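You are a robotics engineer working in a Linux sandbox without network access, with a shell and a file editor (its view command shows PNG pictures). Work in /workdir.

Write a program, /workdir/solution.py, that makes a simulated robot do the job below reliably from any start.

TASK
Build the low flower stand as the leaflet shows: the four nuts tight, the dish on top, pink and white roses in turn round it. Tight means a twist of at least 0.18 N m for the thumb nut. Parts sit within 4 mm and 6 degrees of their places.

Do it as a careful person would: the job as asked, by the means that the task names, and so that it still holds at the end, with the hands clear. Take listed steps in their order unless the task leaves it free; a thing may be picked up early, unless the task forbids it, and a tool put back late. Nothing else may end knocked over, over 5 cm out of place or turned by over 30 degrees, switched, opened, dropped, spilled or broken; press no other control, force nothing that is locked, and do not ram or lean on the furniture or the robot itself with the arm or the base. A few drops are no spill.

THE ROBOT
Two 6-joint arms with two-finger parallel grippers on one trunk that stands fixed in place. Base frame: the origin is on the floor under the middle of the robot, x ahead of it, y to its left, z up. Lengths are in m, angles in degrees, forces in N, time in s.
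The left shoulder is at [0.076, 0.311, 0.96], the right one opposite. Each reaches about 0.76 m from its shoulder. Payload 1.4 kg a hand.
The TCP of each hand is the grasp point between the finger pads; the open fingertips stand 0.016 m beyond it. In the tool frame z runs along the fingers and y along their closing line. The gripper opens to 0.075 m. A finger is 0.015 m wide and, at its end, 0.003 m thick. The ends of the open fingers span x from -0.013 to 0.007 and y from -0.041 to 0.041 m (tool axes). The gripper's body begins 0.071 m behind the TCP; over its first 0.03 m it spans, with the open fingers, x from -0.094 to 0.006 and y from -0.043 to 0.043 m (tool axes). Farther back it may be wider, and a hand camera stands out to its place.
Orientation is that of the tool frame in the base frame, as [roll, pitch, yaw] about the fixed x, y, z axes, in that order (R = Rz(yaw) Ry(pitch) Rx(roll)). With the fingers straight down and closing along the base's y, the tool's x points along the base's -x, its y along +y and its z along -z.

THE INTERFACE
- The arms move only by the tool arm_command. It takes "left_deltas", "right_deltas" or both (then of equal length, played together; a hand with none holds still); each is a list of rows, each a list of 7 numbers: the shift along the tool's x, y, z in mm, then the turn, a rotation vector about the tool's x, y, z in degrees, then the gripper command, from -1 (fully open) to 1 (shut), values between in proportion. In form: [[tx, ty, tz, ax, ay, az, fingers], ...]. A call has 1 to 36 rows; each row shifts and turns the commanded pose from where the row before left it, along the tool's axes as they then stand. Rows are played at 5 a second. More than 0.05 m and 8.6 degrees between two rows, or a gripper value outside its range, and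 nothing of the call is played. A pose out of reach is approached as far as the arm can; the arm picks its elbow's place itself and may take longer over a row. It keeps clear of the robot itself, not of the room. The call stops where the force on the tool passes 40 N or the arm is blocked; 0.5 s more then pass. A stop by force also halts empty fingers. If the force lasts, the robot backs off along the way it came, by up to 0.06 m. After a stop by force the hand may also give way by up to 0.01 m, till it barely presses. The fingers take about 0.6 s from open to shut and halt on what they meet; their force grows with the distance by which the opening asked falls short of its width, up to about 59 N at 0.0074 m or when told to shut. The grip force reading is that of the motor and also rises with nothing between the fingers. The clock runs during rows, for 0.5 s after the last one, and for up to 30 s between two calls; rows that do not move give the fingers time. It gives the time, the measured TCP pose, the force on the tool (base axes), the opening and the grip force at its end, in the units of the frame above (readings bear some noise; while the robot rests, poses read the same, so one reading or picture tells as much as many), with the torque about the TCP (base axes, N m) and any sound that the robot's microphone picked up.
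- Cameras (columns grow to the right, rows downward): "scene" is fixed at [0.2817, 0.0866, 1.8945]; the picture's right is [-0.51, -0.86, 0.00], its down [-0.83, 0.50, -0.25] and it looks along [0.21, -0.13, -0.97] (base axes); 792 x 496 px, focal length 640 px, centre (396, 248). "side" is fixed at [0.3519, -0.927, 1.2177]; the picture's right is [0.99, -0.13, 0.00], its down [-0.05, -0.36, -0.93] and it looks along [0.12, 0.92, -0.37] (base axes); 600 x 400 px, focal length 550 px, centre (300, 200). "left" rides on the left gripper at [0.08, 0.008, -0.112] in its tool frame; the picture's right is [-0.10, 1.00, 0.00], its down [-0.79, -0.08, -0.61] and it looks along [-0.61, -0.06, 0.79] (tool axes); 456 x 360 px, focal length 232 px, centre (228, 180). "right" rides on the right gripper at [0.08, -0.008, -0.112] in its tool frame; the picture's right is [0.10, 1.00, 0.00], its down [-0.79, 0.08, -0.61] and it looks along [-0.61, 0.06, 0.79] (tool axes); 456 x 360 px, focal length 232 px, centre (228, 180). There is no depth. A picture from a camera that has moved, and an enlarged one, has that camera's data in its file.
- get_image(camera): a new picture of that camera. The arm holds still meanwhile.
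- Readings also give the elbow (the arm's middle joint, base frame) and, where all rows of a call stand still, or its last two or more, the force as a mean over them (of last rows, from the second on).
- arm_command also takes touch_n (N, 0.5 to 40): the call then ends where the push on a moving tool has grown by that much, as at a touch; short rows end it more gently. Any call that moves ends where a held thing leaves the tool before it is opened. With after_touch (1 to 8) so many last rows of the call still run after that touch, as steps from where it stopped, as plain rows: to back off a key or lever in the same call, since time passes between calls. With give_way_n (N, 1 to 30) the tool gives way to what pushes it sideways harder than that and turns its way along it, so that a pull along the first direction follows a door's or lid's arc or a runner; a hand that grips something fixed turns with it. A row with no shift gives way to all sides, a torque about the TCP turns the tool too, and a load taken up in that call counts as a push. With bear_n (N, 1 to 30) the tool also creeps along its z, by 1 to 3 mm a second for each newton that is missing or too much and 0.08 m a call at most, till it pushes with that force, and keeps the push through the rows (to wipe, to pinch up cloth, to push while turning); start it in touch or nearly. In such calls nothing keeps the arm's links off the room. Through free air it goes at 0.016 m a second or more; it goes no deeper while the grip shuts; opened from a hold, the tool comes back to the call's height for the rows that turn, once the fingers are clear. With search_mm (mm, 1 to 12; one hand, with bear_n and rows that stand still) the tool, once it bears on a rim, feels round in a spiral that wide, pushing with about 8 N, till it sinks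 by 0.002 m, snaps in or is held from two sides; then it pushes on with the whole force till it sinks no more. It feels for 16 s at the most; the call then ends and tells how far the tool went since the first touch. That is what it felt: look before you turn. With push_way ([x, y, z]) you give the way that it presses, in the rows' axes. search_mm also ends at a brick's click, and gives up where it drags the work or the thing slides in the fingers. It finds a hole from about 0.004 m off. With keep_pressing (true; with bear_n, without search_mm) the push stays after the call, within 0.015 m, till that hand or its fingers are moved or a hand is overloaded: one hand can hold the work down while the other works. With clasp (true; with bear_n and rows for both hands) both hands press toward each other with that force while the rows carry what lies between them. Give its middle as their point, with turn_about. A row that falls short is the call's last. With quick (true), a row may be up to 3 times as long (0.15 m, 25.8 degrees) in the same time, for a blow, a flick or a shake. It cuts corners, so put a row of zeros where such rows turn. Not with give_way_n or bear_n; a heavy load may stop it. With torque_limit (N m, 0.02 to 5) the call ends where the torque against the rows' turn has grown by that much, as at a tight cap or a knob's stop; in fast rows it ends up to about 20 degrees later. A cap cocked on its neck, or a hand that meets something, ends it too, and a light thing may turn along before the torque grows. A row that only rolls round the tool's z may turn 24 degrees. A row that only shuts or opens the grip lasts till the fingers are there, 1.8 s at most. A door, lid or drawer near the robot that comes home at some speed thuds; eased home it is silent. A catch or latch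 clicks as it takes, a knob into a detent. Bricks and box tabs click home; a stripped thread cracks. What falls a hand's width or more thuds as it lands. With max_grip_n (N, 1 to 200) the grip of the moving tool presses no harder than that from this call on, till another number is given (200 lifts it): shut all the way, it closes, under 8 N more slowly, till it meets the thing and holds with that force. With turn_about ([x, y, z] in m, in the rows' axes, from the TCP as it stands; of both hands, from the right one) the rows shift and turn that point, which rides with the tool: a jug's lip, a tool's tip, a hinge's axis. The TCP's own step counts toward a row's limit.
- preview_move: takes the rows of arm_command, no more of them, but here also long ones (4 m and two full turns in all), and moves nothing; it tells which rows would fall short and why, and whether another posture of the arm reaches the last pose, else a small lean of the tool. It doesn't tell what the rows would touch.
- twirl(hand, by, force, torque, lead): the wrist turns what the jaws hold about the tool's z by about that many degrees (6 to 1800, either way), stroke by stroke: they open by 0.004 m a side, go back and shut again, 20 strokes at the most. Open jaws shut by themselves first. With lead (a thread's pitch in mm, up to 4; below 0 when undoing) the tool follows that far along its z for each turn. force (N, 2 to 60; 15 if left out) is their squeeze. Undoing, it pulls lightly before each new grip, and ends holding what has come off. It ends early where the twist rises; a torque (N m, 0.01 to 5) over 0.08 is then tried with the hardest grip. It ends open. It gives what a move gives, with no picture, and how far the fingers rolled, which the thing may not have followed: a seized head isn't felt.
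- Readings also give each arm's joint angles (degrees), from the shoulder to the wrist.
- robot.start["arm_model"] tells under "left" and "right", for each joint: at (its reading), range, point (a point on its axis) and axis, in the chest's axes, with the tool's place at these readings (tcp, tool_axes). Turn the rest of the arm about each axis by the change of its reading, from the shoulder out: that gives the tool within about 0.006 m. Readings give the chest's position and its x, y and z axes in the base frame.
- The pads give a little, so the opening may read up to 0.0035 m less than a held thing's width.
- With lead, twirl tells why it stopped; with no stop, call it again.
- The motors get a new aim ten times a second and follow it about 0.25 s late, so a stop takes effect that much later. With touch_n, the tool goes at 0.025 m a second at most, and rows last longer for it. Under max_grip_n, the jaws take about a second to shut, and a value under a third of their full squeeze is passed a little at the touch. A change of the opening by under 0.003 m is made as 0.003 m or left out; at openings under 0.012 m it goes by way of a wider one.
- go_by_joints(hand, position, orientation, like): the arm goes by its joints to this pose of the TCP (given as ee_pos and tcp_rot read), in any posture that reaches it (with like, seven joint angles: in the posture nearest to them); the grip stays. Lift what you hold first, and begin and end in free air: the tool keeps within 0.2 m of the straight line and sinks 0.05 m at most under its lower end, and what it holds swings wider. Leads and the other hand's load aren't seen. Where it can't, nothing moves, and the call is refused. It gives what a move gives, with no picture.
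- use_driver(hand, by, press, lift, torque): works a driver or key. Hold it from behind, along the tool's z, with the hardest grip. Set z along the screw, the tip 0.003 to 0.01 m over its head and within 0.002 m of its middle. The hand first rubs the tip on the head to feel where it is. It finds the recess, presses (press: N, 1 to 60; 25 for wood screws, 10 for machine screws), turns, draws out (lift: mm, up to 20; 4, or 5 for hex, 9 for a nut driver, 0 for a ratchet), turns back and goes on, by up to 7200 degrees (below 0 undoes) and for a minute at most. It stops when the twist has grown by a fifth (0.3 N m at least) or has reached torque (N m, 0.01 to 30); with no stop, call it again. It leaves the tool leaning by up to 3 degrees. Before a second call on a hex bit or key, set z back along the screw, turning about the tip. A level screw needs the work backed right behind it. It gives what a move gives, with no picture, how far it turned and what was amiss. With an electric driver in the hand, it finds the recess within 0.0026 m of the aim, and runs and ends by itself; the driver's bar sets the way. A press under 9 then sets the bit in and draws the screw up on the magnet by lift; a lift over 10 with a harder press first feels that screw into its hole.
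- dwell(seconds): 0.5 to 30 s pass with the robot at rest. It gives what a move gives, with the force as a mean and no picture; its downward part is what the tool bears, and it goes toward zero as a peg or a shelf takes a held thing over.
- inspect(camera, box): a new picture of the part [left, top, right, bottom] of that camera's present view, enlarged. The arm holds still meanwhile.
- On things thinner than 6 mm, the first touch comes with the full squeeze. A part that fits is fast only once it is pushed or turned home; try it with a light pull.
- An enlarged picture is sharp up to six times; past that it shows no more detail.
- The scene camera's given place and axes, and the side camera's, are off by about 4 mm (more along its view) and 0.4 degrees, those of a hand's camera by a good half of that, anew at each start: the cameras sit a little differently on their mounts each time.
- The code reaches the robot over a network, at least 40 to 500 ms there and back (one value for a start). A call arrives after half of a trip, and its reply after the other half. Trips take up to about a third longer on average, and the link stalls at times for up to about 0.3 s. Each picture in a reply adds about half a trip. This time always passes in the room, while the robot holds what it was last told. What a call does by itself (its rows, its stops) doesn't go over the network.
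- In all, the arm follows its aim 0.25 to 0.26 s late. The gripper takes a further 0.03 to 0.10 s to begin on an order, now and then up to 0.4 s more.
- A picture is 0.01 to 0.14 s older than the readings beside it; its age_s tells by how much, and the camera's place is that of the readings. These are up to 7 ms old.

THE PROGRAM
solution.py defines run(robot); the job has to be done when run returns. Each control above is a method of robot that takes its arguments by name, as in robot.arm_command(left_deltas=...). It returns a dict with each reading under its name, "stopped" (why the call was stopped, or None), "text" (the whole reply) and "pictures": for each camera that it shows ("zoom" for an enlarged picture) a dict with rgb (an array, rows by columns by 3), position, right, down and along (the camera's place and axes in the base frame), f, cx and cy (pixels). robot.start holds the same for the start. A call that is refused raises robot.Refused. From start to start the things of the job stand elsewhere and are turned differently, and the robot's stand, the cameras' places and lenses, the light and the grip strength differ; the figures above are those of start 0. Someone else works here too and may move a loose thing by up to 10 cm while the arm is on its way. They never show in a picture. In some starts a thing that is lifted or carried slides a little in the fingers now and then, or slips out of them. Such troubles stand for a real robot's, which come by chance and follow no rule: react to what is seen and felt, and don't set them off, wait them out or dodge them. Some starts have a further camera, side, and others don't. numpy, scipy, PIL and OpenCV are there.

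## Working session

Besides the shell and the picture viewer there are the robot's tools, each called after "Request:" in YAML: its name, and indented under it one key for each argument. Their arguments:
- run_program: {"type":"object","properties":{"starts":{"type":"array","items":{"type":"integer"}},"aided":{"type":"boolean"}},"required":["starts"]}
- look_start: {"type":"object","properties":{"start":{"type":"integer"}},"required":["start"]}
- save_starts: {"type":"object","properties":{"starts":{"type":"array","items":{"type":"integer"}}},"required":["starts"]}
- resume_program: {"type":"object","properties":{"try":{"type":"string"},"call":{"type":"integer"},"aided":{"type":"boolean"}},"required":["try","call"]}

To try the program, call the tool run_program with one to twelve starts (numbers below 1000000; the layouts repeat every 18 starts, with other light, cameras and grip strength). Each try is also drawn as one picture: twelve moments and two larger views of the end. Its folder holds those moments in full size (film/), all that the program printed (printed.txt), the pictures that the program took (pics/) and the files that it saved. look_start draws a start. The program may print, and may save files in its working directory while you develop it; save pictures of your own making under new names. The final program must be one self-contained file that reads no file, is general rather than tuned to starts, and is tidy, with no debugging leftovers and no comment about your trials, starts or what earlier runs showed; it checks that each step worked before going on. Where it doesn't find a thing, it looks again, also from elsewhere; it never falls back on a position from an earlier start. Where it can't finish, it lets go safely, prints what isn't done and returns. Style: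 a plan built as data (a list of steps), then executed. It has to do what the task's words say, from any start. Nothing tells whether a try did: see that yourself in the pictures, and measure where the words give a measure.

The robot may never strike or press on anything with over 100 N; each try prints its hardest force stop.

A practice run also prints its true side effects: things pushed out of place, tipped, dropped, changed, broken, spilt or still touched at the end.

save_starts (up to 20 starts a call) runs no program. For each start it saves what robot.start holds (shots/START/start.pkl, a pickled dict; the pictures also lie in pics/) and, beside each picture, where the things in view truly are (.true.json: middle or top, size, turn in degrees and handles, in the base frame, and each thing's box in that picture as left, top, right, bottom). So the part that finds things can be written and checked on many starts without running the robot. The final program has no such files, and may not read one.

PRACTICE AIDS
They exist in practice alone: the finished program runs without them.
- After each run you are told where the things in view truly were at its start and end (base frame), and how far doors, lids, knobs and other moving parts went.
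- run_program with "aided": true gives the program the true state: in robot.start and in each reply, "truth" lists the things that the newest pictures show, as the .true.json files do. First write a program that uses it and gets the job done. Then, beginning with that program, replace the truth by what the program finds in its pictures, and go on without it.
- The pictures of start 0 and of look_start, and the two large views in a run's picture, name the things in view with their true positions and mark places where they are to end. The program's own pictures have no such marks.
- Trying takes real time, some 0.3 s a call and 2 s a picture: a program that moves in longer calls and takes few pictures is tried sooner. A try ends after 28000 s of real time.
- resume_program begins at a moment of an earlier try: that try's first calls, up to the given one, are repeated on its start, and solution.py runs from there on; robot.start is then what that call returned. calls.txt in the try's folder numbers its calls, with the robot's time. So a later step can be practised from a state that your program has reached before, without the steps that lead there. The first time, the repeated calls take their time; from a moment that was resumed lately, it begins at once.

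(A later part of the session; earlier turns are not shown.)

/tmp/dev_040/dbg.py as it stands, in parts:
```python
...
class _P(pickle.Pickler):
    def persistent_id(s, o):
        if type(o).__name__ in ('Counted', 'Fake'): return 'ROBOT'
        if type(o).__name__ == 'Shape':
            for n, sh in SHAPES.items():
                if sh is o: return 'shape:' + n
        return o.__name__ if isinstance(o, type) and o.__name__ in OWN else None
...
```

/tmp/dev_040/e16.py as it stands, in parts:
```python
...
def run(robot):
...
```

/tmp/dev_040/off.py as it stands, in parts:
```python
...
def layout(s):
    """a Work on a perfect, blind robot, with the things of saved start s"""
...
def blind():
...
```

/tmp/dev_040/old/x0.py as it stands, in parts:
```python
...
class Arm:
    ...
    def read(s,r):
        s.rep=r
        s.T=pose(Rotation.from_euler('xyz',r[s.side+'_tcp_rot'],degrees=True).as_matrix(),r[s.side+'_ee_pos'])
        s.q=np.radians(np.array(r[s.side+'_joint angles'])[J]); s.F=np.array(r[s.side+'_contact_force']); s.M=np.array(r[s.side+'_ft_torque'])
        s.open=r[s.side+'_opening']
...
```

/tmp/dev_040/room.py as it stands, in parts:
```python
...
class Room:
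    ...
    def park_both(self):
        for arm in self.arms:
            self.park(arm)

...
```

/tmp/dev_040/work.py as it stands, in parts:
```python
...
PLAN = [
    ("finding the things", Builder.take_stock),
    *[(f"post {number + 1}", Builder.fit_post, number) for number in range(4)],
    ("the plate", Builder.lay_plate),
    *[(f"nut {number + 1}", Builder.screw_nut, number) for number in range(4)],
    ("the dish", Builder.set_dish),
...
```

```bash
cd /workdir && sed -n 290,535p dev/room.py; cat dev/off.py; cat /tmp/t3.py; cat final.py; cat dev/head.txt
```

```text
        return part.seat is not seat

    def lock(self, arm, view):
        """Move the hand till the things lie on their edges in its camera's picture. Returns whether the picture is of use."""
        targets = [thing for thing in self.marks() if not any(a.hand in thing.lineage() for a in self.arms)]
        first, best = arm.hand.T, (0, -10)
        for covariance in (arm.hand_doubt(), 2 * arm.hand_doubt() + doubt(6, 1.2)):
            arm.hand.T, unsure = first, math.sqrt(np.trace(covariance[3:, 3:]))
            guesses = [first] + [nudged(first, twist) for twist in
                                 DICE.multivariate_normal(np.zeros(6), covariance, 80 if unsure > 1.2 * DEG else 0)]
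            seen, found = seek(view, arm.hand, covariance, targets, self.things, view.f * (0.02 + 2 * unsure), guesses, 5)
            LOG('lock', arm.side, seen, found, twist_to(first, arm.hand.T) / U)
            if found > 1.2 * best[1] + 10:
                best = (seen, found, arm.hand.T, covariance)
            if found > 0.65 * seen:
                break
        seen, found, arm.hand.T, covariance = best
        if found < max(25, 0.45 * seen):
            arm.hand.T = first
            return seen < 50
        arm.doubt[12:, 12:] += covariance - arm.hand_doubt()
        # The other things are known less well than the stand, so it has the last word where it shows.
        base, overall = self.named("base")[0], arm.hand.T
        seen, found = seek(view, arm.hand, covariance, self.outlined(base), self.things, view.pixels(5 * MM, base.p))
        LOG('  stand', seen, found, twist_to(overall, arm.hand.T) / U)
        if found < max(60, 0.6 * seen):
            arm.hand.T = overall
        return True

    def look(self, arms, points=None, free=None):
        """Fit the hands and the free things to pictures of these points. Returns the edge counts."""
        views, free = {arm: self.view(arm.camera, points) for arm in arms}, free or {}
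        first = {**{arm.hand: arm.hand.seat for arm in arms}, **{thing: thing.seat for thing in free}}
        views = {arm: view for arm, view in views.items() if self.lock(arm, view)}
        if not views:
            return {}
        for thing, covariance in free.items():
            for view in views.values():
                reach = view.pixels(2 * MM + 2 * math.sqrt(covariance[0, 0]), thing.p)
                seek(view, thing, covariance, self.family(thing), self.things, reach)
            if any(thing is arm.held for arm in arms) and self.find_swung(views.values(), thing, covariance):
                first[thing] = thing.seat
        others = {thing: thing.seat for thing in self.marks() if not thing.holder and thing.name != "base" and thing not in free}
        unsure = {**{arm.hand: arm.hand_doubt() for arm in views}, **dict.fromkeys(others, doubt(1.5, 0.4, 0.01, 0.01)), **free}
        counts = fit(views.values(), self.marks(), self.things, unsure, (4, 3, 2, 1.5, 1.2, 1), {**first, **others})
        LOG('look', [(t.name, [tally(counts, v, t) for v in views.values()], twist_to(t.T @ inv(t.seat) @ first[t], t.T) / U) for t in free])
        SHOW('look', views.values(), self.marks(), self.things)
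        for thing, seat in others.items():
            thing.seat = seat
        for arm in views:
            arm.learn()
        return counts

    def viewpoints(self, arm, middle, rises, distances):
        """Hand poses within reach from which the arm's camera shows that point beside the fingers."""
        for bearing, rise, far, turn in itertools.product(range(-180, 180, 15), rises, distances, (0, -25, 25)):
            T = hand((bearing + turn) * DEG, (70 - rise) * DEG, np.zeros(3))
            eye = middle + far * (math.sin(rise * DEG) * UP - math.cos(rise * DEG) * heading(bearing * DEG))
            T = shifted(T, eye - (T @ arm.camera.seat)[:3, 3])
            if arm.chain.leeway(arm.chain.angles(T)) > 8 * DEG:
                yield T

    def share_in_sight(self, arm, T, points):
        """The share of these points that the arm's camera would show with its hand at T."""
        view, other = copy.copy(self.lenses[arm.camera]), self.other(arm)
        view.camera, view.screens = Body("", None, T @ arm.camera.seat), [other.hand, other.links, Body("", arm.hand.shape, T)]
        return view.shows(points + 0.015 * unit(view.camera.p - points), self.things, 25).mean()

    def go_to_first(self, arm, poses, gap=0.045):
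        """Take the hand to the first of these poses that is free and has a clear way."""
        for T in poses:
            q = arm.solve(T)
            if self.clearance(arm, [q], arm.opening, beyond=gap + 0.005)[0] > gap and self.route(arm, q):
                self.travel(arm, T)
                return True
        return False

    def glance(self, arm, middle, rise, far):
        """Look with a hand at the things round that point, from so far off and up. Returns the edge counts."""
        points = np.array([apply(thing.T, thing.shape.bounds[0]) for thing in self.marks() if not thing.holder]
                          + [middle + 1.3 * socket + UP * SOCKET_TOP for socket in 2 * SOCKETS])
        poses = sorted(self.viewpoints(arm, middle, [rise], [far]),
                       key=lambda T: 0.3 * norm(arm.chain.angles(T)[4:]) - self.share_in_sight(arm, T, points))
        if self.go_to_first(arm, poses, min(0.03 + 2 * math.sqrt(np.trace(arm.hand_doubt()[:3, :3])), 0.06)):
            return tally(self.look([arm]))
        self.park(self.other(arm))
        return 0, 0

    def look_round(self, middle, stances):
        """Pictures of the things round that point from each hand, at each (rise, distance)."""
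        for (rise, far), arm in itertools.product(stances, self.arms):
            self.park(self.other(arm))
            if self.glance(arm, middle, rise, far)[1]:
                yield self.view(arm.camera)

    def calibrate(self, arm):
        """Learn where the hand truly is from looks at the base, till two of them have matched well."""
        good = 0
        for rise, far in ((55, 0.42), (38, 0.38), (50, 0.36), (30, 0.42), (62, 0.36), (42, 0.46)):
            seen, found = self.glance(arm, self.named("base")[0].p, rise, far)
            good += found > max(150, 0.62 * seen)
            if good == 2:
                return
        raise Trouble(f"the {arm.side} hand's camera does not find the things")

    def find_fingers(self, arm):
        """Find how the camera sits on the hand from the outline of the open fingers."""
        fingers = Body("fingers", arm.hand.shape, arm.hand.T)
        view = self.view(arm.camera, apply(arm.hand.T, [(0, y, z) for y in (-0.05, 0.05) for z in (-0.03, 0.02)]))
        view.screens, first = [], arm.camera.seat
        guesses = [arm.camera.T @ upright(UP * step * MM) for step in (0, -3, 3, -6, 6)]
        seen, found = seek(view, arm.camera, doubt(2.5, 0.15), [fingers], [], 0.06 * view.f, guesses, 3)
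        LOG('fingers', arm.side, seen, found, twist_to(first, arm.camera.seat) / U)
        SHOW('fingers', [view], [fingers], [])
        if found < 0.5 * seen:
            arm.camera.seat = first
        return found >= 0.5 * seen

    def clearance(self, arm, qs, opening, ignore=(), load=True, beyond=0.03, slack=False):
        """For each joint pose, how far the arm and its load keep from the table, the things and the other arm."""
        local = gripper_shape(round(opening / MM)).surface
        if load and arm.held:
            surface = arm.held.shape.surface
            local = np.vstack([local, apply(arm.held.seat, np.vstack([surface, surface[surface[:, 2] < arm.slide] - arm.slide * UP]))])
        balls = [[rows[3:] for rows in arm.balls(q)] for q in qs]
        points = np.vstack([np.vstack([apply(arm.pose_at(q), local), middles]) for q, (middles, _) in zip(qs, balls)])
        radii = np.tile(np.concatenate([np.zeros(len(local)), balls[0][1]]), len(qs))
        if slack:
            radii[np.tile(np.pad(local[:, 2] > -0.012, (0, len(balls[0][1]))), len(qs))] = -8 * MM
        gap = points[:, 2] - TABLE - radii
        other = self.other(arm)
        for body in self.things + other.bodies + [TRUNK]:
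            if body not in ignore and arm.hand not in body.lineage():
                middle, radius = body.shape.bounds
                near = np.flatnonzero(norm(points - apply(body.T, middle)) < radius + radii + beyond)
                if len(near):
                    found = body.shape.clearance(apply(inv(body.T), points[near]), radii[near] + beyond) - radii[near]
                    gap[near] = np.minimum(gap[near], found - (0.01 if body in other.bodies else 0))
        return np.minimum(gap.reshape(len(qs), -1).min(1), beyond)

    def route(self, arm, goal):
        """Joint poses from the present one to the goal that keep clear of everything, or None."""
        def leg(a, b):
            return list(np.linspace(a, b, int(np.abs(b - a).max() / (3.5 * DEG)) + 2))

        def clear_part(path):
            tips = np.array([arm.chain.tool(q)[:2, 3] for q in path])
            needed = np.min([gap - 3 * MM + 0.2 * norm(tips - tip) for gap, tip in ends], 0).clip(max=0.022)
            return path[:np.argmin(np.append(self.clearance(arm, path, arm.opening) >= needed, False))]

        def clear(path):
            return len(clear_part(path)) == len(path)

        def drawn(q, height, back):
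            T = arm.pose_at(q)
            step = UP * height - T[:3, 2] * back
            way = [arm.solve(shifted(T, s * step)) for s in np.linspace(0, 1, int(norm(step) / 0.02) + 2)]
            return clear_part([q] + list(itertools.takewhile(lambda step: arm.chain.leeway(step) > 3 * DEG, way[1:])))

        def shortened(path):
            for end in range(len(path) - 1, 3, -3):
                if clear(leg(path[0], path[end])):
                    return leg(path[0], path[end])[:-1] + shortened(path[end:])
            return path[:3] + shortened(path[3:]) if path[3:] else path

        def low_ways():
            """Ways on which a load stays near the table till it has to rise."""
            for share, rise, over in itertools.product((0.85, 0.7, 0.55, 0.4), (0.01, 0.04), (0.01, 0.04)):
                T, up = arm.pose_at(arm.q + share * (goal - arm.q)), drawn(arm.q, rise, 0)
                shaft = [arm.solve(shifted(T, UP * (z - T[2, 3]))) for z in np.linspace(low + rise, high + over, 10)]
                if min(arm.chain.leeway(q) for q in shaft) > 3 * DEG:
                    yield up + leg(up[-1], shaft[0]) + shaft + leg(shaft[-1], goal)

        ends = [(self.clearance(arm, [q], arm.opening)[0], arm.chain.tool(q)[:2, 3]) for q in (arm.q, goal)]
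        if ends[1][0] < 0:
            return None
        low, high, trees = min(arm.hand.p[2], arm.pose_at(goal)[2, 3]), arm.pose_at(goal)[2, 3], ([], [])
        for path in filter(clear, low_ways()) if arm.held and high > low + 0.1 else ():
            LOG('route low', arm.side, np.array([arm.chain.tool(q)[:3, 3] for q in path[::len(path) // 6]]).round(2).tolist())
            return path
        for rise, back in itertools.product((0, 0.04, 0.08, 0.12, 0.17, 0.23, 0.3), (0, 0.04)):
            for tree, q in zip(trees, (arm.q, goal)):
                tree.append(drawn(q, max(low + rise - arm.pose_at(q)[2, 3], 0.02 * (rise > 0)), back))
            up, down = trees[0][-1], trees[1][-1]
            if clear(leg(up[-1], down[-1])):
                LOG('route', arm.side, rise, back, np.array([e[0] for e in ends]) / MM)
                return up + leg(up[-1], down[-1]) + down[::-1]
        for attempt in range(600):
            aim = arm.q + DICE.random() * (goal - arm.q) + DICE.normal([0, -0.25, 0, 0, 0, 0], [0.3, 0.4, 0.4, 0.4, 0.3, 0.2])
            if arm.chain.leeway(aim) > 4 * DEG:
                for tree in trees[::(-1) ** attempt]:
                    branch = min(tree, key=lambda branch: norm((branch[-1] - aim) * [3, 3, 2, 1, 1, 0.5]))
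                    tree.append(branch + clear_part(leg(branch[-1], aim)))
                    aim = tree[-1][-1]
                if np.allclose(trees[0][-1][-1], trees[1][-1][-1]):
                    LOG('route by search', arm.side, attempt)
                    return shortened(trees[0][-1] + trees[1][-1][::-1])
        return None

    def travel(self, arm, T):
        """Take the hand to T by a clear way, for which the other arm makes room if need be."""
        if arm.chain.leeway(arm.solve(T)) < 0:
            raise Trouble(f"the {arm.side} arm does not reach there")
        other = self.other(arm)
        for _ in range(4):
            arm.get_in_step(anyway=True)
            path = self.route(arm, arm.solve(T))
            if path is None and not other.held and not self.parked(other):
                self.park(other)
            elif path is None:
                break
            elif not arm.follow(path) and norm(arm.hand.p - T[:3, 3]) < 0.02:
                return
        raise Trouble(f"the {arm.side} arm finds no clear way")

    def parked(self, arm):
        return norm(twist_to(arm.hand.T, arm.rest)) < 0.1

    def park(self, arm):
        """Take an empty hand out of the way and out of the scene camera's view of the table."""
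        if not (arm.held or self.parked(arm)):
            self.travel(arm, arm.rest)

    def park_both(self):
        for arm in self.arms:
            self.park(arm)

    def watch(self, arm, points):
        """Set the other arm where its camera shows the points from across the line of the arm's own."""
        helper, middle = self.other(arm), np.mean(points, axis=0)
        own = unit(middle - arm.camera.p)
        points = np.vstack([points, arm.held.p + np.outer(np.linspace(-0.01, 0.04 if arm.held.name == "post" else 0.005, 12), UP)])

        def merit(T):
            sight = middle - apply(T, helper.camera.seat[:3, 3])
            return 2 * self.share_in_sight(helper, T, points) + 1 - abs(own @ unit(sight)) - 1.2 * norm(sight)

        now = merit(helper.hand.T) if self.clearance(helper, [helper.q], helper.opening)[0] > 0.02 else -9
        options = sorted(((merit(T), T) for T in self.viewpoints(helper, middle, (12, 22, 32), (0.24, 0.32, 0.42))),
                         key=lambda option: -option[0])
        LOG('watch', round(now, 2), round(options[0][0], 2))
        self.go_to_first(helper, [T for value, T in options if value > now + 0.2])
"""offline helpers: exec(open('/workdir/dev/off.py').read())"""
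import runpy,os,json,glob,sys
os.chdir('/tmp')
exec(compile(open('/workdir/solution.py').read(),'/workdir/solution.py','exec'))
def start(s): return pickle.load(open('/workdir/shots/%d/start.pkl'%s,'rb'))
class Fake:
    class Refused(Exception): pass
    def __init__(s,st):
        s.start=st;s.t=0;s.op={a:.075 for a in('left','right')};s.width=0;s.rows=0
        s.T={a:pose(Rotation.from_euler('xyz',st[a+'_tcp_rot'],degrees=True).as_matrix(),st[a+'_ee_pos']) for a in('left','right')}
    def reply(s):
        r=dict(clock=s.t,stopped=None,text='',pictures={})
        for a,T in s.T.items(): r.update({a+'_ee_pos':T[:3,3].copy(),a+'_tcp_rot':Rotation.from_matrix(T[:3,:3]).as_euler('xyz',degrees=True),a+'_opening':s.op[a],a+'_contact_force':[0,0,0],a+'_ft_torque':[0,0,0],a+'_gripper_force':0})
        return r
    def arm_command(s,**k):
        for a in s.T:
            for r in k.get(a+'_deltas',[]):
                r=np.array(r);m=3 if k.get("quick") else 1;assert norm(r[:3])<=50*m and norm(r[3:6])<=8.6*m and abs(r[6])<=1
                s.T[a]=s.T[a]@pose(rot(r[3:6]*DEG),r[:3]*MM);s.t+=.2;s.op[a]=max((1-r[6])/2*.075,s.width)
        s.t+=.8;return s.reply()
    def go_by_joints(s,hand,position,orientation):
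        s.T[hand]=pose(Rotation.from_euler('xyz',orientation,degrees=True).as_matrix(),position);s.t+=1;return s.reply()
    def dwell(s,seconds): s.t+=seconds;return s.reply()
    def get_image(s,camera): return dict(pictures=s.start['pictures'])
class Tape:
    def __init__(s,t): s.t=list(t)
    def inspect(s,**k): return dict(pictures={n:dict(p,rgb=cv2.imdecode(p['rgb'],1)) for n,p in s.t.pop(0).items()})
    get_image=inspect
def untape(run,call):
    name,state,tape=pickle.load(open(glob.glob('/workdir/runs/%s*/lk%d.pkl'%(run,call))[0],'rb'))
    a,k=loads(state,Tape(tape));return name,a,k
def layout(s):
    """a Work on a perfect, blind robot, with the things of saved start s"""
    fake=Fake(start(s));w=Builder(Room(fake));room=w.room;f='/tmp/lay%d.pkl'%s
    if not os.path.exists(f):
        v=room.view(room.scene);tr=json.load(open(glob.glob('/workdir/shots/%d/pics/*scene.true.json'%s)[0]))
        tr=tr if isinstance(tr,list) else next(x for x in tr.values() if isinstance(x,list))
        get=lambda n:np.array([t['centre'] for t in tr if n in t['name']]);turn=lambda n:next(t['yaw'] for t in tr if n in t['name'])*DEG
        def put(n,p,yaw): t=room.add(n);t.T=upright((p[0],p[1],TABLE),yaw);return t
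        put('dish',get('dish')[0],turn('dish')+math.pi/2);put('plate',get('plate')[0],turn('plate'));put('post rack',get('post').mean(0),turn('post')+math.pi/2);put('rose rack',get('rose').mean(0),turn('rose'))
        for p in get('nut'): put('nut',p,0)
        b=room.add('base')
        if not room.find(b,v,norm(GRID-[.55,.02])<.07): b.T=upright((.54,0,TABLE));print('base guessed',s)
        while len(room.named('nut'))<4:
            n=room.add('nut')
            if not room.find(n,v): n.T=upright((.3+.06*(len(room.named('nut'))-3),.42,TABLE));print('nut guessed',s)
        if not room.find(room.add('leaflet'),v,(norm(GRID)>norm(b.p[:2]))&(norm(GRID-b.p[:2])<.45)): room.things.pop();print('no leaflet',s)
        pickle.dump([(t.name,t.T) for t in room.things if not t.holder],open(f,'wb'));room.things=[]
    for n,T in pickle.load(open(f,'rb')): room.add(n).T=T
    for i,r in enumerate(room.named('rose')): r.tint='pink' if sum(o.p[0]<r.p[0] for o in room.named('rose') if norm(o.p-r.p)<.065 and abs((inv(r.T)@o.T)[1,3])>.04) else 'white'
    room.map_table(room.view(room.scene))
    w.sockets=sorted(SOCKETS,key=lambda k:-norm(apply(w.base.T,k)[:2]))
    return w,fake
def blind():
    def look(self,arms,points=None,free=None):
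        r=getattr(self.robot,"_r",self.robot);r.t+=.7*len(arms);return {(None,t):(200,200) for t in self.things}
    Room.look=look;Room.find_fingers=lambda s,a:True;Room.slide_of=lambda s,a:0
    Handling.sits=lambda s,p,g,l=1:True
    Arm.bear=lambda s,steps,point,dither=1,**k:s.play([s.solve(shifted(T,UP*f[2]*.0005))+s.offset(s.q) for T,f in steps],**k)
    grip=Handling.grip;R=lambda s:getattr(s.room.robot,"_r",s.room.robot)
    def gr(self,arm,part,g): R(self).width=(GRIPS[part.name].width-.5)*MM;grip(self,arm,part,g)
    Handling.grip=gr
    tg=Builder.tighten
    Builder.tighten=lambda s,a,p:tg(s,a,p[:4]) or True
    Builder.nut_height=lambda s,a,n,p:n.p[2]-p[2,3]
    def review(s):
        s.park_both()
        for t in s.things:
            if t.lost:
                t.lost=False;l=min(RESTS[t.name][:2],key=lambda l:abs(l-lean_of(t.T)/DEG));b=math.atan2(t.T[1,2],t.T[0,2]) if l else yaw_of(t.T)
                t.T=t.shape.rested(rot(UP*b)@rot((0,l*DEG,0)),np.append(apply(t.T,t.shape.bounds[0])[:2],TABLE))
    Room.review=review
    Arm.offset=lambda s,q,force=0:s.trim
exec(open('/workdir/dev/off.py').read())
blind();checkpoint=lambda *a:0
os.makedirs('/tmp/o%s'%sys.argv[1],exist_ok=True);os.chdir('/tmp/o%s'%sys.argv[1])
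for s in map(int,sys.argv[1:]):
    w,f=layout(s);LOG('START',s);t0=time.time()
    w.room.park_both();go(w,PLAN[1:]);print(s,round(f.t),round(time.time()-t0),flush=True)
print(''.join(l for l in open('log.txt') if 'FAIL' in l or 'TROU' in l or 'RELAY' in l or 'START' in l or 'Error' in l))
"""Build the final solution.py from dev/, without the logging."""
import ast, re, sys
src = ''.join(open('/workdir/dev/%s.py' % n).read() for n in 'geo vis chain parts find arm room work'.split())
out = []
for line in src.split('\n'):
    if re.search(r'\b(LOG|SHOW)\(', line): continue
    out.append(line)
src = '\n'.join(out)
src = src.replace("        shares = [best[0] - 0.12]\n", "")
a = """            shares.append(share())
            best = max(best, (shares[-1], part.seat), key=lambda match: match[0])
"""
assert a in src
src = src.replace(a, "            best = max(best, (share(), part.seat), key=lambda match: match[0])\n")
src = re.sub(r'\n{4,}', '\n\n\n', src)
src = open('/workdir/dev/head.txt').read() + src
ast.parse(src)
open(sys.argv[1], 'w').write(src)
"""Builds the low flower stand: posts, plate, nuts, dish and roses, in the leaflet's order.

The kit is modelled by its edges. Fitting these to the pictures tells where the parts stand, where the
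hands truly are, and how a held part lies in the fingers. PLAN, at the end, lists the steps; each checks
its result, and is tried again after a new look round where it has gone wrong.
"""
```

```bash
cd /workdir && export OMP_NUM_THREADS=1 && sed -i "s/in ('Counted', 'Fake')/in ('Counted', 'Fake', 'Dropper')/" dev/dbg.py && ./mk.sh work.py e16.py && cat > /tmp/t16.py <<'E'
exec(open('/workdir/dev/off.py').read())
blind();os.makedirs('/tmp/o16',exist_ok=True);os.chdir('/tmp/o16')
w0,fake=layout(5)
def ts(self):
    self.room.things=w0.room.things;self.room.tabletop=w0.room.tabletop;self.sockets=w0.sockets;self.room.park_both()
PLAN[0]=(PLAN[0][0],ts)
del PLAN[3:]
run(fake)
print(open('log.txt').read()[-3000:])
E
timeout 500 python /tmp/t16.py 2>&1 | tail -50; cat dev/arm.py
```

```text
[73 226] route left 0 0 [30.  21.1]
[76 237]    settle [-3.73  0.85  1.18  0.08  0.26  0.27]
[77 240]    settle [ 0.  0. -0.  0. -0. -0.]
[77 240] settle miss [ 0.  0. -0.  0. -0. -0.] [-0.  0. -0. -0.  0.  0.]
[78 242] shut 0.0245 0 [ 0.  0. -0.  0. -0.  0.]
[79 244] lifted 0.0245 0
[80 245] route low left [[0.4, 0.19, 0.79], [0.44, 0.17, 0.83], [0.52, 0.13, 0.83], [0.58, 0.1, 0.83], [0.58, 0.1, 0.94], [0.61, 0.08, 0.97]]
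[81 250] watch -0.5 2.28
[81 250] route right 0 0 [30. 30.]
[82 251] route right 0 0 [30. 30.]
[84 261]    settle [-0.43  1.2  -6.24  0.51  0.84 -0.33]
[85 264]    settle [-0. -0.  0.  0.  0. -0.]
[85 264] hover [-0. -0.  0.  0.  0. -0.] [-0.  0. -0. -0.  0.  0.]
[86 269] sunk [ 0.    0.   -0.75  0.   -0.    0.  ]
[90 279] DONE nut a 109
[90 279] CHECKPOINT nut b
[91 280] route left 0 0 [30. 30.]
[93 288] route right 0 0 [30. 30.]
[94 296] fetch nut left 0.55 [0.46 0.33 0.74] 50
[96 298] route left 0 0 [30. 30.]
[99 308]    settle [-2.83  0.35  1.8  -0.16  0.15  0.35]
[100 311]    settle [-0. -0.  0. -0. -0. -0.]
[100 311] settle miss [-0. -0.  0. -0. -0. -0.] [-0. -0.  0. -0. -0.  0.]
[101 312] shut 0.0245 0 [-0. -0.  0. -0. -0. -0.]
[102 315] lifted 0.0245 0
[103 316] route low left [[0.45, 0.33, 0.79], [0.48, 0.31, 0.83], [0.53, 0.23, 0.83], [0.56, 0.12, 0.83], [0.55, 0.01, 0.83], [0.55, -0.01, 0.89], [0.55, -0.01, 0.97]]
[104 321] DROP nut 17 23 [ 0.55 -0.01  0.9 ]
[106 323] TRUTH []
[106 323] TROUBLE the nut has slipped out of the fingers 
[110 328] route left 0 0 [29.76 30.  ]
[112 336] fetch nut left 0.55 [0.48 0.38 0.74] 50
[114 338] route left 0 0 [30. 30.]
[117 348]    settle [-1.1  -0.32  3.3   0.18 -0.29 -0.29]
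[118 351]    settle [ 0.  0. -0. -0. -0. -0.]
[118 351] settle miss [ 0.  0. -0. -0. -0. -0.] [ 0.  0. -0. -0. -0.  0.]
[119 353] shut 0.0245 0 [ 0.  0. -0. -0. -0. -0.]
[120 355] lifted 0.0245 0
[121 356] route low left [[0.47, 0.38, 0.79], [0.5, 0.35, 0.83], [0.56, 0.24, 0.83], [0.58, 0.11, 0.83], [0.55, -0.01, 0.83], [0.55, -0.01, 0.92], [0.53, -0.05, 0.96]]
[122 363] watch -0.38 2.37
[122 363] route right 0 0 [30. 30.]
[123 364] route right 0 0 [30. 30.]
[125 373]    settle [-1.13 -0.33 -4.95  0.47  0.38  0.25]
[126 376]    settle [-0. -0. -0.  0. -0. -0.]
[126 376] hover [-0. -0. -0.  0. -0. -0.] [-0.  0. -0. -0.  0.  0.]
[127 381] sunk [ 0.    0.   -0.75 -0.    0.    0.  ]
[131 393] DONE nut b 114
[132 394] route left 0 0 [30. 30.]
[135 404] route right 0 0 [30. 30.]
[138 413] wall 18:32:12 24.795021967



# ---------------------------------------------------------------- an arm

STIFFNESS = np.array([75.0, 75.0, 75.0, 10.0, 10.0, 10.0])
FRICTION = np.array([0.25, 0.8, 0.6, 0.65, 0.35, 0.45]) * DEG
SHIVER = FRICTION * [1, 1, -1, 1, -1, 1]
LINK_WEIGHTS = [14.0, 10.0, 4.5, 4.0, 6.0]
WIDE = 75 * MM
WANDER = doubt(1.0, 0.15)


class Trouble(Exception):
    """A step did not work."""


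class Arm:
    """Moves one arm, and learns from pictures how far its hand lies from where the motors put it."""

    def __init__(self, robot, side):
        self.robot, self.side, self.sign = robot, side, 1 if side == "left" else -1
        self.chain = Chain(robot.start["arm_model"][side], np.array(robot.start["chest position"]))
        # joint offsets, sag of three joints for each N m, shift of the shoulder, wander of the hand
        self.errors = np.zeros(18)
        self.doubt = block_diag(np.diag(np.array([0.7, 1, 1, 2.5, 2, 2.5, 0.08, 0.15, 0.4]) * DEG) ** 2,
                                np.eye(3) * (7 * MM) ** 2, WANDER)
        self.hand = Body(side + " hand", None, np.eye(4), margin=1 * MM)
        self.links = Body(side + " arm", None, np.eye(4), margin=8 * MM)
        self.bodies = [self.hand, self.links]
        self.held, self.load, self.slide, self.empty = None, 0.0, 0.0, 0.0
        self.trim, self.q, self.fingers, self.reply = np.zeros(6), None, -1.0, None
        self.note(robot.start)
        mount = inv(self.reading) @ camera_pose(robot.start["pictures"][side])
        self.camera = Body(side, None, self.hand.T @ mount, self.hand)
        self.rest = hand(self.sign * 50 * DEG, 70 * DEG, (0.27, self.sign * 0.54, 1.1))
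        self.aim, self.in_step, self.rows = self.q, False, []
        self.draw_links()

    def note(self, reply):
        """Take in the readings of a reply."""
        self.reading = pose(Rotation.from_euler("xyz", reply[self.side + "_tcp_rot"], degrees=True).as_matrix(),
                            reply[self.side + "_ee_pos"])
        q = self.chain.angles(self.reading)
        keep = np.ones(18)
        keep[12:] = 0.97 * math.exp(-norm(q - self.q) / 0.3) if self.q is not None else 0
        self.errors *= keep
        self.doubt *= np.outer(keep, keep)
        self.doubt[12:, 12:] += (1 - keep[-1] ** 2) * WANDER
        self.q, self.opening = q, reply[self.side + "_opening"]
        self.wrench = np.concatenate([reply[self.side + "_contact_force"], reply[self.side + "_ft_torque"]])
        self.hand.shape, self.hand.T = gripper_shape(round(self.opening / MM)), self.pose_at(q)

    def balls(self, q):
        """Middles and radii of balls that cover the links and the camera, in the base frame."""
        (_, shoulder, elbow, pitch, wrist, _, tcp), axes, R = self.chain.frames(q + self.errors[:6])
        eye, strut = self.camera.seat[:3, 3] - 12 * MM * self.camera.seat[:3, 2], np.array([-0.02, 0, -0.121])
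        rows = [(shoulder + s * (elbow - shoulder), 0.05) for s in (0.2, 0.4, 0.6, 0.8, 1)]
        rows += [(elbow + s * (pitch - elbow), 0.05) for s in (0.2, 0.4, 0.6, 0.8, 1)]
        rows += [(wrist, 0.04), (wrist + 0.06 * axes[4], 0.045), (wrist + 0.045 * R[:, 2], 0.04), (tcp + R @ eye, 0.016)]
        rows += [(tcp + R @ (strut + s * (eye - strut)), 0.008) for s in np.linspace(0, 0.85, 7)]
        return np.array([p for p, _ in rows]) + self.errors[9:12], np.array([r for _, r in rows])

    def draw_links(self):
        self.links.shape = Shape()
        for middle, radius in zip(*self.balls(self.q)):
            self.links.shape.ball(middle, radius)

    def burden(self, q):
        """The torques that gravity puts on the shoulder, elbow and wrist."""
        points, axes, _ = self.chain.frames(q)
        middles = np.vstack([(points[1:4] + points[2:5]) / 2, points[4], (points[5] + points[6]) / 2, points[6]])
        weights = np.array(LINK_WEIGHTS + [self.load])
        return np.array([weights[j - 1:] @ (middles[j - 1:] - points[j]) @ np.cross(axes[j], UP) for j in (1, 2, 3)])

    def pose_at(self, q):
        """Where the hand truly is when the motors read q."""
        q = q + self.errors[:6] + np.pad(self.errors[6:9] * self.burden(q), (1, 2))
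        return nudged(shifted(self.chain.tool(q), self.errors[9:12]), self.errors[12:])

    def solve(self, T):
        """The readings at which the hand truly is at T."""
        q = self.chain.angles(nudged(shifted(T, -self.errors[9:12]), -self.errors[12:])) - self.errors[:6]
        return q - np.pad(self.errors[6:9] * self.burden(q), (1, 2))

    def sway(self):
        """How the hand's pose changes with the errors."""
        J = self.chain.jacobian(self.q + self.errors[:6])
        return np.hstack([J, J[:, 1:4] * self.burden(self.q), np.eye(6)[:, :3], np.eye(6)])

    def hand_doubt(self):
        return self.sway() @ self.doubt @ self.sway().T

    def learn(self):
        """Take over the pose and the doubt that a fit has given the hand."""
        before = self.hand_doubt()
        gain = self.doubt @ self.sway().T @ np.linalg.inv(before)
        self.errors += gain @ twist_to(self.pose_at(self.q), self.hand.T)
        self.doubt -= gain @ (before - self.hand.doubt) @ gain.T
        self.doubt[12:, 12:] += doubt(0.3, 0.06)
        self.hand.T = self.pose_at(self.q)
        self.draw_links()

    def offset(self, q, force=(0, 0, 0)):
        """How far past q the motors must aim to bear the load and to push with that force."""
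        return self.trim + self.chain.jacobian(q)[:3].T @ (self.load * UP + force) / STIFFNESS

    def bear(self, steps, point, dither=1.0, **options):
        """Go through (hand pose, force) steps, pushing at a point of the tool frame and shivering against the friction."""
        aims = []
        for i, (T, force) in enumerate(steps):
            q = self.solve(T)
            J = self.chain.jacobian(q, apply(self.chain.tool(q), point))
            aims.append(q + self.offset(q) + 1.1 * J[:3].T @ force / STIFFNESS + (-1) ** i * dither * SHIVER)
        return self.play(aims, **options)

    def play(self, aims, later=False, **options):
        """Send the motors through these aims, now or with the next ones. Returns why they were stopped, if they were."""
        here = self.chain.tool(self.aim)
        for aim in np.clip(aims, *(self.chain.limits + [1 * DEG, -1 * DEG]).T):
            steps = twist_to(here, self.chain.tool(aim))
            n = int(max(norm(steps[:3]) / 0.046, norm(steps[3:]) / (8.1 * DEG)) / (3 if options.get("quick") else 1)) + 1
            for k in range(1, n + 1):
                there = self.chain.tool(self.aim + (aim - self.aim) * k / n)
                step, here = inv(here) @ there, there
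                self.rows.append([*(step[:3, 3] / MM).round(6).tolist(), *(rotvec(step[:3, :3]) / DEG).round(6).tolist(), self.fingers])
            self.aim = aim
        while self.rows and not later:
            rows, self.rows = self.rows[:36], self.rows[36:]
            self.reply = self.robot.arm_command(**{self.side + "_deltas": rows}, **options)
            self.note(self.reply)
            self.draw_links()
            stop = self.reply["stopped"] or next((key for key in self.reply if "out of reach" in key), None)
            if stop:
                self.aim, self.in_step, self.rows = self.q, False, []
            if self.held and (self.opening < self.empty or "left the tool" in str(stop)):
                part, self.rows = self.held, []
                self.release(None)
                part.lost = True
                raise Trouble(f"the {part.name} has slipped out of the fingers")
            if stop:
                return stop
        return None

    def get_in_step(self, anyway=False):
        """Rows are relative, so the motors' aim is set anew to a known one after a stop, and now and then."""
        if anyway or not self.in_step:
            aim = self.q + self.offset(self.q)
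            T = self.chain.tool(aim)
            with contextlib.suppress(self.robot.Refused):
                self.note(self.robot.go_by_joints(hand=self.side, position=T[:3, 3].tolist(), orientation=Rotation.from_matrix(
                    T[:3, :3]).as_euler("xyz", degrees=True).tolist()))
                self.aim, self.in_step = aim, True

    def follow(self, path, pace=0.03, force=(0, 0, 0), **options):
        """Go along joint poses, easing in and out, at up to pace m a row and ahead of the friction."""
        path = np.array(path)
        tools = [self.chain.tool(q) for q in path]
        steps = np.array([twist_to(a, b) for a, b in zip(tools, tools[1:])])
        lengths = np.cumsum(np.concatenate([[0], np.hypot(norm(steps[:, :3]), 0.25 * norm(steps[:, 3:])) + 1e-9]))
        n = int(1.25 * lengths[-1] / pace) + 2
        s = np.linspace(0, 1, n + 1)
        s = (s - 0.09 * np.sin(2 * math.pi * s)) * lengths[-1]
        qs = np.column_stack([np.interp(s, lengths, path[:, j]) for j in range(6)])
        ahead = FRICTION * np.tanh(np.diff(qs, axis=0) * min(n, 6) / (0.25 * DEG))
        return self.play([q + self.offset(q, force) + lead for q, lead in zip(qs[1:], ahead)], **options)

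    def line(self, start, end):
        steps = twist_to(start, end)
        n = int(norm(steps[:3]) / 0.01 + norm(steps[3:]) / 0.05) + 2
        return [self.solve(nudged(start, s * steps)) for s in np.linspace(0, 1, n)]

    def glide(self, T, pace=0.008, **options):
        return self.follow(self.line(self.hand.T, T), pace, **options)

    def shiver(self, q, force=(0, 0, 0), size=1.6, rows=10):
        """Come to rest at q by a dying shiver, which leaves no joint stuck far from its aim."""
        aim = q + self.offset(q, force)
        return self.play([aim + (-1) ** i * a * SHIVER for i, a in enumerate(np.linspace(size, 0.3, rows))] + [aim])

    def settle(self, T, within=1.0 * MM, tries=4, centre=np.eye(4)):
        """Bring the hand to T in free air."""
        q = self.solve(T)
        for attempt in range(tries):
            miss = twist_to(self.hand.T @ centre, T @ centre)
            LOG('   settle', miss / U)
            if math.hypot(norm(miss[:2]), 0.3 * miss[2]) < within and norm(miss[3:]) < 0.7 * DEG:
                break
            if attempt and norm(miss[:3]) > 5 * MM:
                self.trim = np.zeros(6)
                self.get_in_step(anyway=True)
            self.shiver(q)
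            self.learn_trim(q)

    def learn_trim(self, q):
        self.trim = np.clip(self.trim + 0.5 * (q - self.q), -2 * FRICTION, 2 * FRICTION)

    def open_to(self, opening, later=False):
        self.get_in_step()
        self.fingers = float(np.clip(1 - 2 * opening / WIDE, -1, 1))
        self.play([self.aim], later)

    def shut(self, force):
        self.fingers = 1.0
        self.play([self.q + self.offset(self.q)] * 3, max_grip_n=force)

    def carry(self, part, grip):
        """Take on a gripped part. The fingers are asked to close no farther than its squeeze needs."""
        part.ride(self.hand)
        asked = self.opening - max(3.5, grip.squeeze / 8) * MM if self.opening > 20 * MM else 0
        self.fingers, self.empty = 1 - 2 * asked / WIDE, max(self.opening - 4 * MM, asked + 0.7 * MM)
        self.held, self.load, self.slide = part, grip.weight, grip.slide * MM

    def release(self, holder):
        self.held.ride(holder)
        self.held, self.load = None, 0.0
```

Request:
run_program:
  starts: [65,66,67,68,69,70,71,72,73,74,75,76]
  aided: true

```text
start 65: the program ran to its end; ended at 1574 s after 884 calls; force stops 0; side effects: frame post on the floor; frame post was dropped, not set down; frame post was dropped, not set down; frame post was dropped, not set down; picture: runs/041_start65/film.png
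truly, at the start (base frame, m): gilt post middle [0.554, 0.175, 0.84], turned -76.0 degrees; gilt post middle [0.501, 0.162, 0.84], turned -76.0 degrees; gilt post middle [0.449, 0.149, 0.84], turned -76.0 degrees; gilt post middle [0.396, 0.136, 0.84], turned -76.0 degrees; gilt top plate middle [0.687, 0.334, 0.751], turned -106.0 degrees; flower dish middle [0.638, -0.204, 0.792], turned -96.0 degrees; pink silk rose middle [0.471, -0.183, 0.776], turned -82.0 degrees; white silk rose middle [0.412, -0.191, 0.776], turned -82.0 degrees; pink silk rose middle [0.479, -0.243, 0.776], turned -82.0 degrees; white silk rose middle [0.419, -0.251, 0.776], turned -82.0 degrees; pink silk rose middle [0.487, -0.302, 0.776], turned -82.0 degrees; white silk rose middle [0.427, -0.31, 0.776], turned -82.0 degrees; pink silk rose middle [0.495, -0.362, 0.776], turned -82.0 degrees; white silk rose middle [0.435, -0.37, 0.776], turned -82.0 degrees; thumb nut middle [0.47, 0.254, 0.751], turned -111.0 degrees; thumb nut middle [0.399, 0.347, 0.751], turned -87.0 degrees
truly, at the end (base frame, m): gilt post middle [0.474, -0.066, 0.836], turned 1.0 degrees; gilt post middle [0.411, 0.48, 0.758], turned 95.0 degrees; gilt post middle [0.418, 0.478, 0.746], turned 92.0 degrees; gilt post middle [0.062, 0.262, 0.039], turned -102.0 degrees; gilt top plate middle [0.687, 0.334, 0.751], turned -106.0 degrees; flower dish middle [0.638, -0.204, 0.792], turned -96.0 degrees; pink silk rose middle [0.471, -0.183, 0.776], turned -82.0 degrees; white silk rose middle [0.412, -0.191, 0.776], turned -82.0 degrees; pink silk rose middle [0.479, -0.243, 0.776], turned -82.0 degrees; white silk rose middle [0.419, -0.251, 0.776], turned -82.0 degrees; pink silk rose middle [0.487, -0.302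, 0.776], turned -82.0 degrees; white silk rose middle [0.427, -0.31, 0.776], turned -82.0 degrees; pink silk rose middle [0.495, -0.362, 0.776], turned -82.0 degrees; white silk rose middle [0.435, -0.37, 0.776], turned -82.0 degrees; thumb nut middle [0.47, 0.254, 0.751], turned -111.0 degrees; thumb nut middle [0.399, 0.347, 0.751], turned -87.0 degrees
Trouble: the nut is not to be seen
Trouble: the post has slipped out of the fingers
Trouble: the post is not where it was
Trouble: a post is nowhere to be seen
Trouble: the post is not where it was
Trouble: the post is not where it was
Trouble: the post is not where it was
Trouble: no arm can bring a post to its place
Trouble: no arm can bring a post to its place
FAILED post 1
Trouble: the post has slipped out of the fingers
Trouble: the post does not go into its socket
Trouble: the post does not go into its socket
Trouble: no arm can bring a post to its place
Trouble: no arm can bring a post to its place
Trouble: no arm can bring a post to its place
Trouble: no arm can bring a post to its place
Trouble: no arm can bring a post to its place
FAILED post 2
Trouble: the post has slipped out of the fingers
Trouble: the post lies badly in the fingers
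Trouble: no arm can bring a post to its place
Trouble: no arm can bring a post to its place
Trouble: no arm can bring a post to its place
Trouble: no arm can bring a post to its place
Trouble: no arm can bring a post to its place
Trouble: no arm can bring a post to its place
Trouble: no arm can bring a post to its place
Trouble: no arm can bring a post to its place
FAILED post 4

start 66: the program ran to its end; ended at 1537 s after 924 calls; force stops 0; side effects: frame nut on the floor; picture: runs/041_start66/film.png
truly, at the start (base frame, m): gilt post middle [0.633, 0.186, 0.84], turned -91.0 degrees; gilt post middle [0.579, 0.187, 0.84], turned -91.0 degrees; gilt post middle [0.525, 0.188, 0.84], turned -91.0 degrees; gilt post middle [0.471, 0.189, 0.84], turned -91.0 degrees; gilt top plate middle [0.64, 0.335, 0.751], turned -95.0 degrees; flower dish middle [0.634, -0.228, 0.792], turned -86.0 degrees; pink silk rose middle [0.479, -0.163, 0.776], turned -101.0 degrees; white silk rose middle [0.42, -0.151, 0.776], turned -101.0 degrees; pink silk rose middle [0.468, -0.222, 0.776], turned -101.0 degrees; white silk rose middle [0.409, -0.21, 0.776], turned -101.0 degrees; pink silk rose middle [0.456, -0.281, 0.776], turned -101.0 degrees; white silk rose middle [0.397, -0.269, 0.776], turned -101.0 degrees; pink silk rose middle [0.445, -0.34, 0.776], turned -101.0 degrees; white silk rose middle [0.386, -0.328, 0.776], turned -101.0 degrees; thumb nut middle [0.399, 0.328, 0.751], turned -120.0 degrees; thumb nut middle [0.462, 0.369, 0.751], turned -92.0 degrees
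truly, at the end (base frame, m): gilt post middle [0.474, 0.066, 0.836], turned -90.0 degrees; gilt post middle [0.474, -0.066, 0.836], turned -90.0 degrees; gilt post middle [0.606, 0.066, 0.836], turned -90.0 degrees; gilt post middle [0.606, -0.066, 0.836], turned -90.0 degrees; gilt top plate middle [0.54, 0.001, 0.925], turned -90.0 degrees; flower dish middle [0.623, -0.208, 0.787], turned 78.0 degrees; pink silk rose middle [0.478, -0.166, 0.776], turned -101.0 degrees; white silk rose middle [0.419, -0.152, 0.776], turned -101.0 degrees; pink silk rose middle [0.464, -0.224, 0.776], turned -102.0 degrees; white silk rose middle [0.408, -0.211, 0.776], turned -101.0 degrees; pink silk rose middle [0.455, -0.281, 0.776], turned -101.0 degrees; white silk rose middle [0.396, -0.27, 0.776], turned -101.0 degrees; pink silk rose middle [0.443, -0.34, 0.776], turned -101.0 degrees; white silk rose middle [0.384, -0.329, 0.776], turned -101.0 degrees; thumb nut middle [0.474, 0.066, 0.934], turned 64.0 degrees; thumb nut middle [0.462, 0.369, 0.751], turned -92.0 degrees
Trouble: the plate has slipped out of the fingers
Trouble: the nut has slipped out of the fingers
Trouble: a nut is nowhere to be seen
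Trouble: a nut is nowhere to be seen
Trouble: a nut is nowhere to be seen
Trouble: a nut is nowhere to be seen
Trouble: a nut is nowhere to be seen
Trouble: a nut is nowhere to be seen
Trouble: the nut has slipped out of the fingers
FAILED nut a
Trouble: the nut has slipped out of the fingers
Trouble: the dish has slipped out of the fingers
Trouble: no arm can bring a dish to its place
Trouble: no arm can bring a dish to its place
Trouble: no arm can bring a dish to its place
Trouble: no arm can bring a dish to its place
Trouble: no arm can bring a dish to its place
Trouble: no arm can bring a dish to its place
Trouble: no arm can bring a dish to its place
FAILED the dish

start 67: the program ran to its end; ended at 809 s after 420 calls; force stops 0; side effects: frame post was dropped, not set down; frame post was dropped, not set down; frame post was dropped, not set down; picture: runs/041_start67/film.png
truly, at the start (base frame, m): gilt post middle [0.636, 0.161, 0.84], turned -99.0 degrees; gilt post middle [0.583, 0.17, 0.84], turned -99.0 degrees; gilt post middle [0.529, 0.179, 0.84], turned -99.0 degrees; gilt post middle [0.476, 0.188, 0.84], turned -99.0 degrees; gilt top plate middle [0.639, 0.336, 0.751], turned -89.0 degrees; flower dish middle [0.624, -0.233, 0.792], turned -101.0 degrees; pink silk rose middle [0.473, -0.154, 0.776], turned -100.0 degrees; white silk rose middle [0.414, -0.143, 0.776], turned -100.0 degrees; pink silk rose middle [0.463, -0.213, 0.776], turned -100.0 degrees; white silk rose middle [0.404, -0.202, 0.776], turned -100.0 degrees; pink silk rose middle [0.452, -0.272, 0.776], turned -100.0 degrees; white silk rose middle [0.393, -0.261, 0.776], turned -100.0 degrees; pink silk rose middle [0.442, -0.331, 0.776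], turned -100.0 degrees; white silk rose middle [0.383, -0.321, 0.776], turned -100.0 degrees; thumb nut middle [0.371, 0.261, 0.751], turned -122.0 degrees; thumb nut middle [0.494, 0.408, 0.751], turned -102.0 degrees
truly, at the end (base frame, m): gilt post middle [0.474, 0.066, 0.836], turned -91.0 degrees; gilt post middle [0.66, 0.234, 0.746], turned 102.0 degrees; gilt post middle [0.517, -0.155, 0.756], turned -90.0 degrees; gilt post middle [0.654, 0.103, 0.746], turned -95.0 degrees; gilt top plate middle [0.639, 0.336, 0.751], turned -89.0 degrees; flower dish middle [0.624, -0.234, 0.792], turned -101.0 degrees; pink silk rose middle [0.473, -0.154, 0.776], turned -100.0 degrees; white silk rose middle [0.414, -0.143, 0.776], turned -100.0 degrees; pink silk rose middle [0.463, -0.213, 0.776], turned -100.0 degrees; white silk rose middle [0.404, -0.202, 0.776], turned -100.0 degrees; pink silk rose middle [0.452, -0.272, 0.776], turned -100.0 degrees; white silk rose middle [0.393, -0.261, 0.776], turned -100.0 degrees; pink silk rose middle [0.442, -0.331, 0.776], turned -100.0 degrees; white silk rose middle [0.383, -0.321, 0.776], turned -100.0 degrees; thumb nut middle [0.371, 0.261, 0.751], turned -122.0 degrees; thumb nut middle [0.494, 0.408, 0.751], turned -102.0 degrees
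Trouble: the post has slipped out of the fingers
Trouble: no arm can bring a post to its place
Trouble: no arm can bring a post to its place
Trouble: no arm can bring a post to its place
Trouble: no arm can bring a post to its place
Trouble: no arm can bring a post to its place
Trouble: no arm can bring a post to its place
Trouble: no arm can bring a post to its place
FAILED post 1
Trouble: the post has slipped out of the fingers
Trouble: no arm can bring a post to its place
Trouble: no arm can bring a post to its place
Trouble: no arm can bring a post to its place
Trouble: no arm can bring a post to its place
Trouble: no arm can bring a post to its place
Trouble: no arm can bring a post to its place
Trouble: no arm can bring a post to its place
FAILED post 2
Trouble: the post has slipped out of the fingers
Trouble: the post is held up on its way
Trouble: the post has slipped out of the fingers
Trouble: no arm can bring a post to its place
Trouble: no arm can bring a post to its place
Trouble: no arm can bring a post to its place
Trouble: no arm can bring a post to its place
Trouble: no arm can bring a post to its place
Trouble: no arm can bring a post to its place
Trouble: no arm can bring a post to its place
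FAILED post 4

start 68: the program ran to its end; ended at 1720 s after 899 calls; force stops 0; side effects: silk rose on the floor; picture: runs/041_start68/film.png
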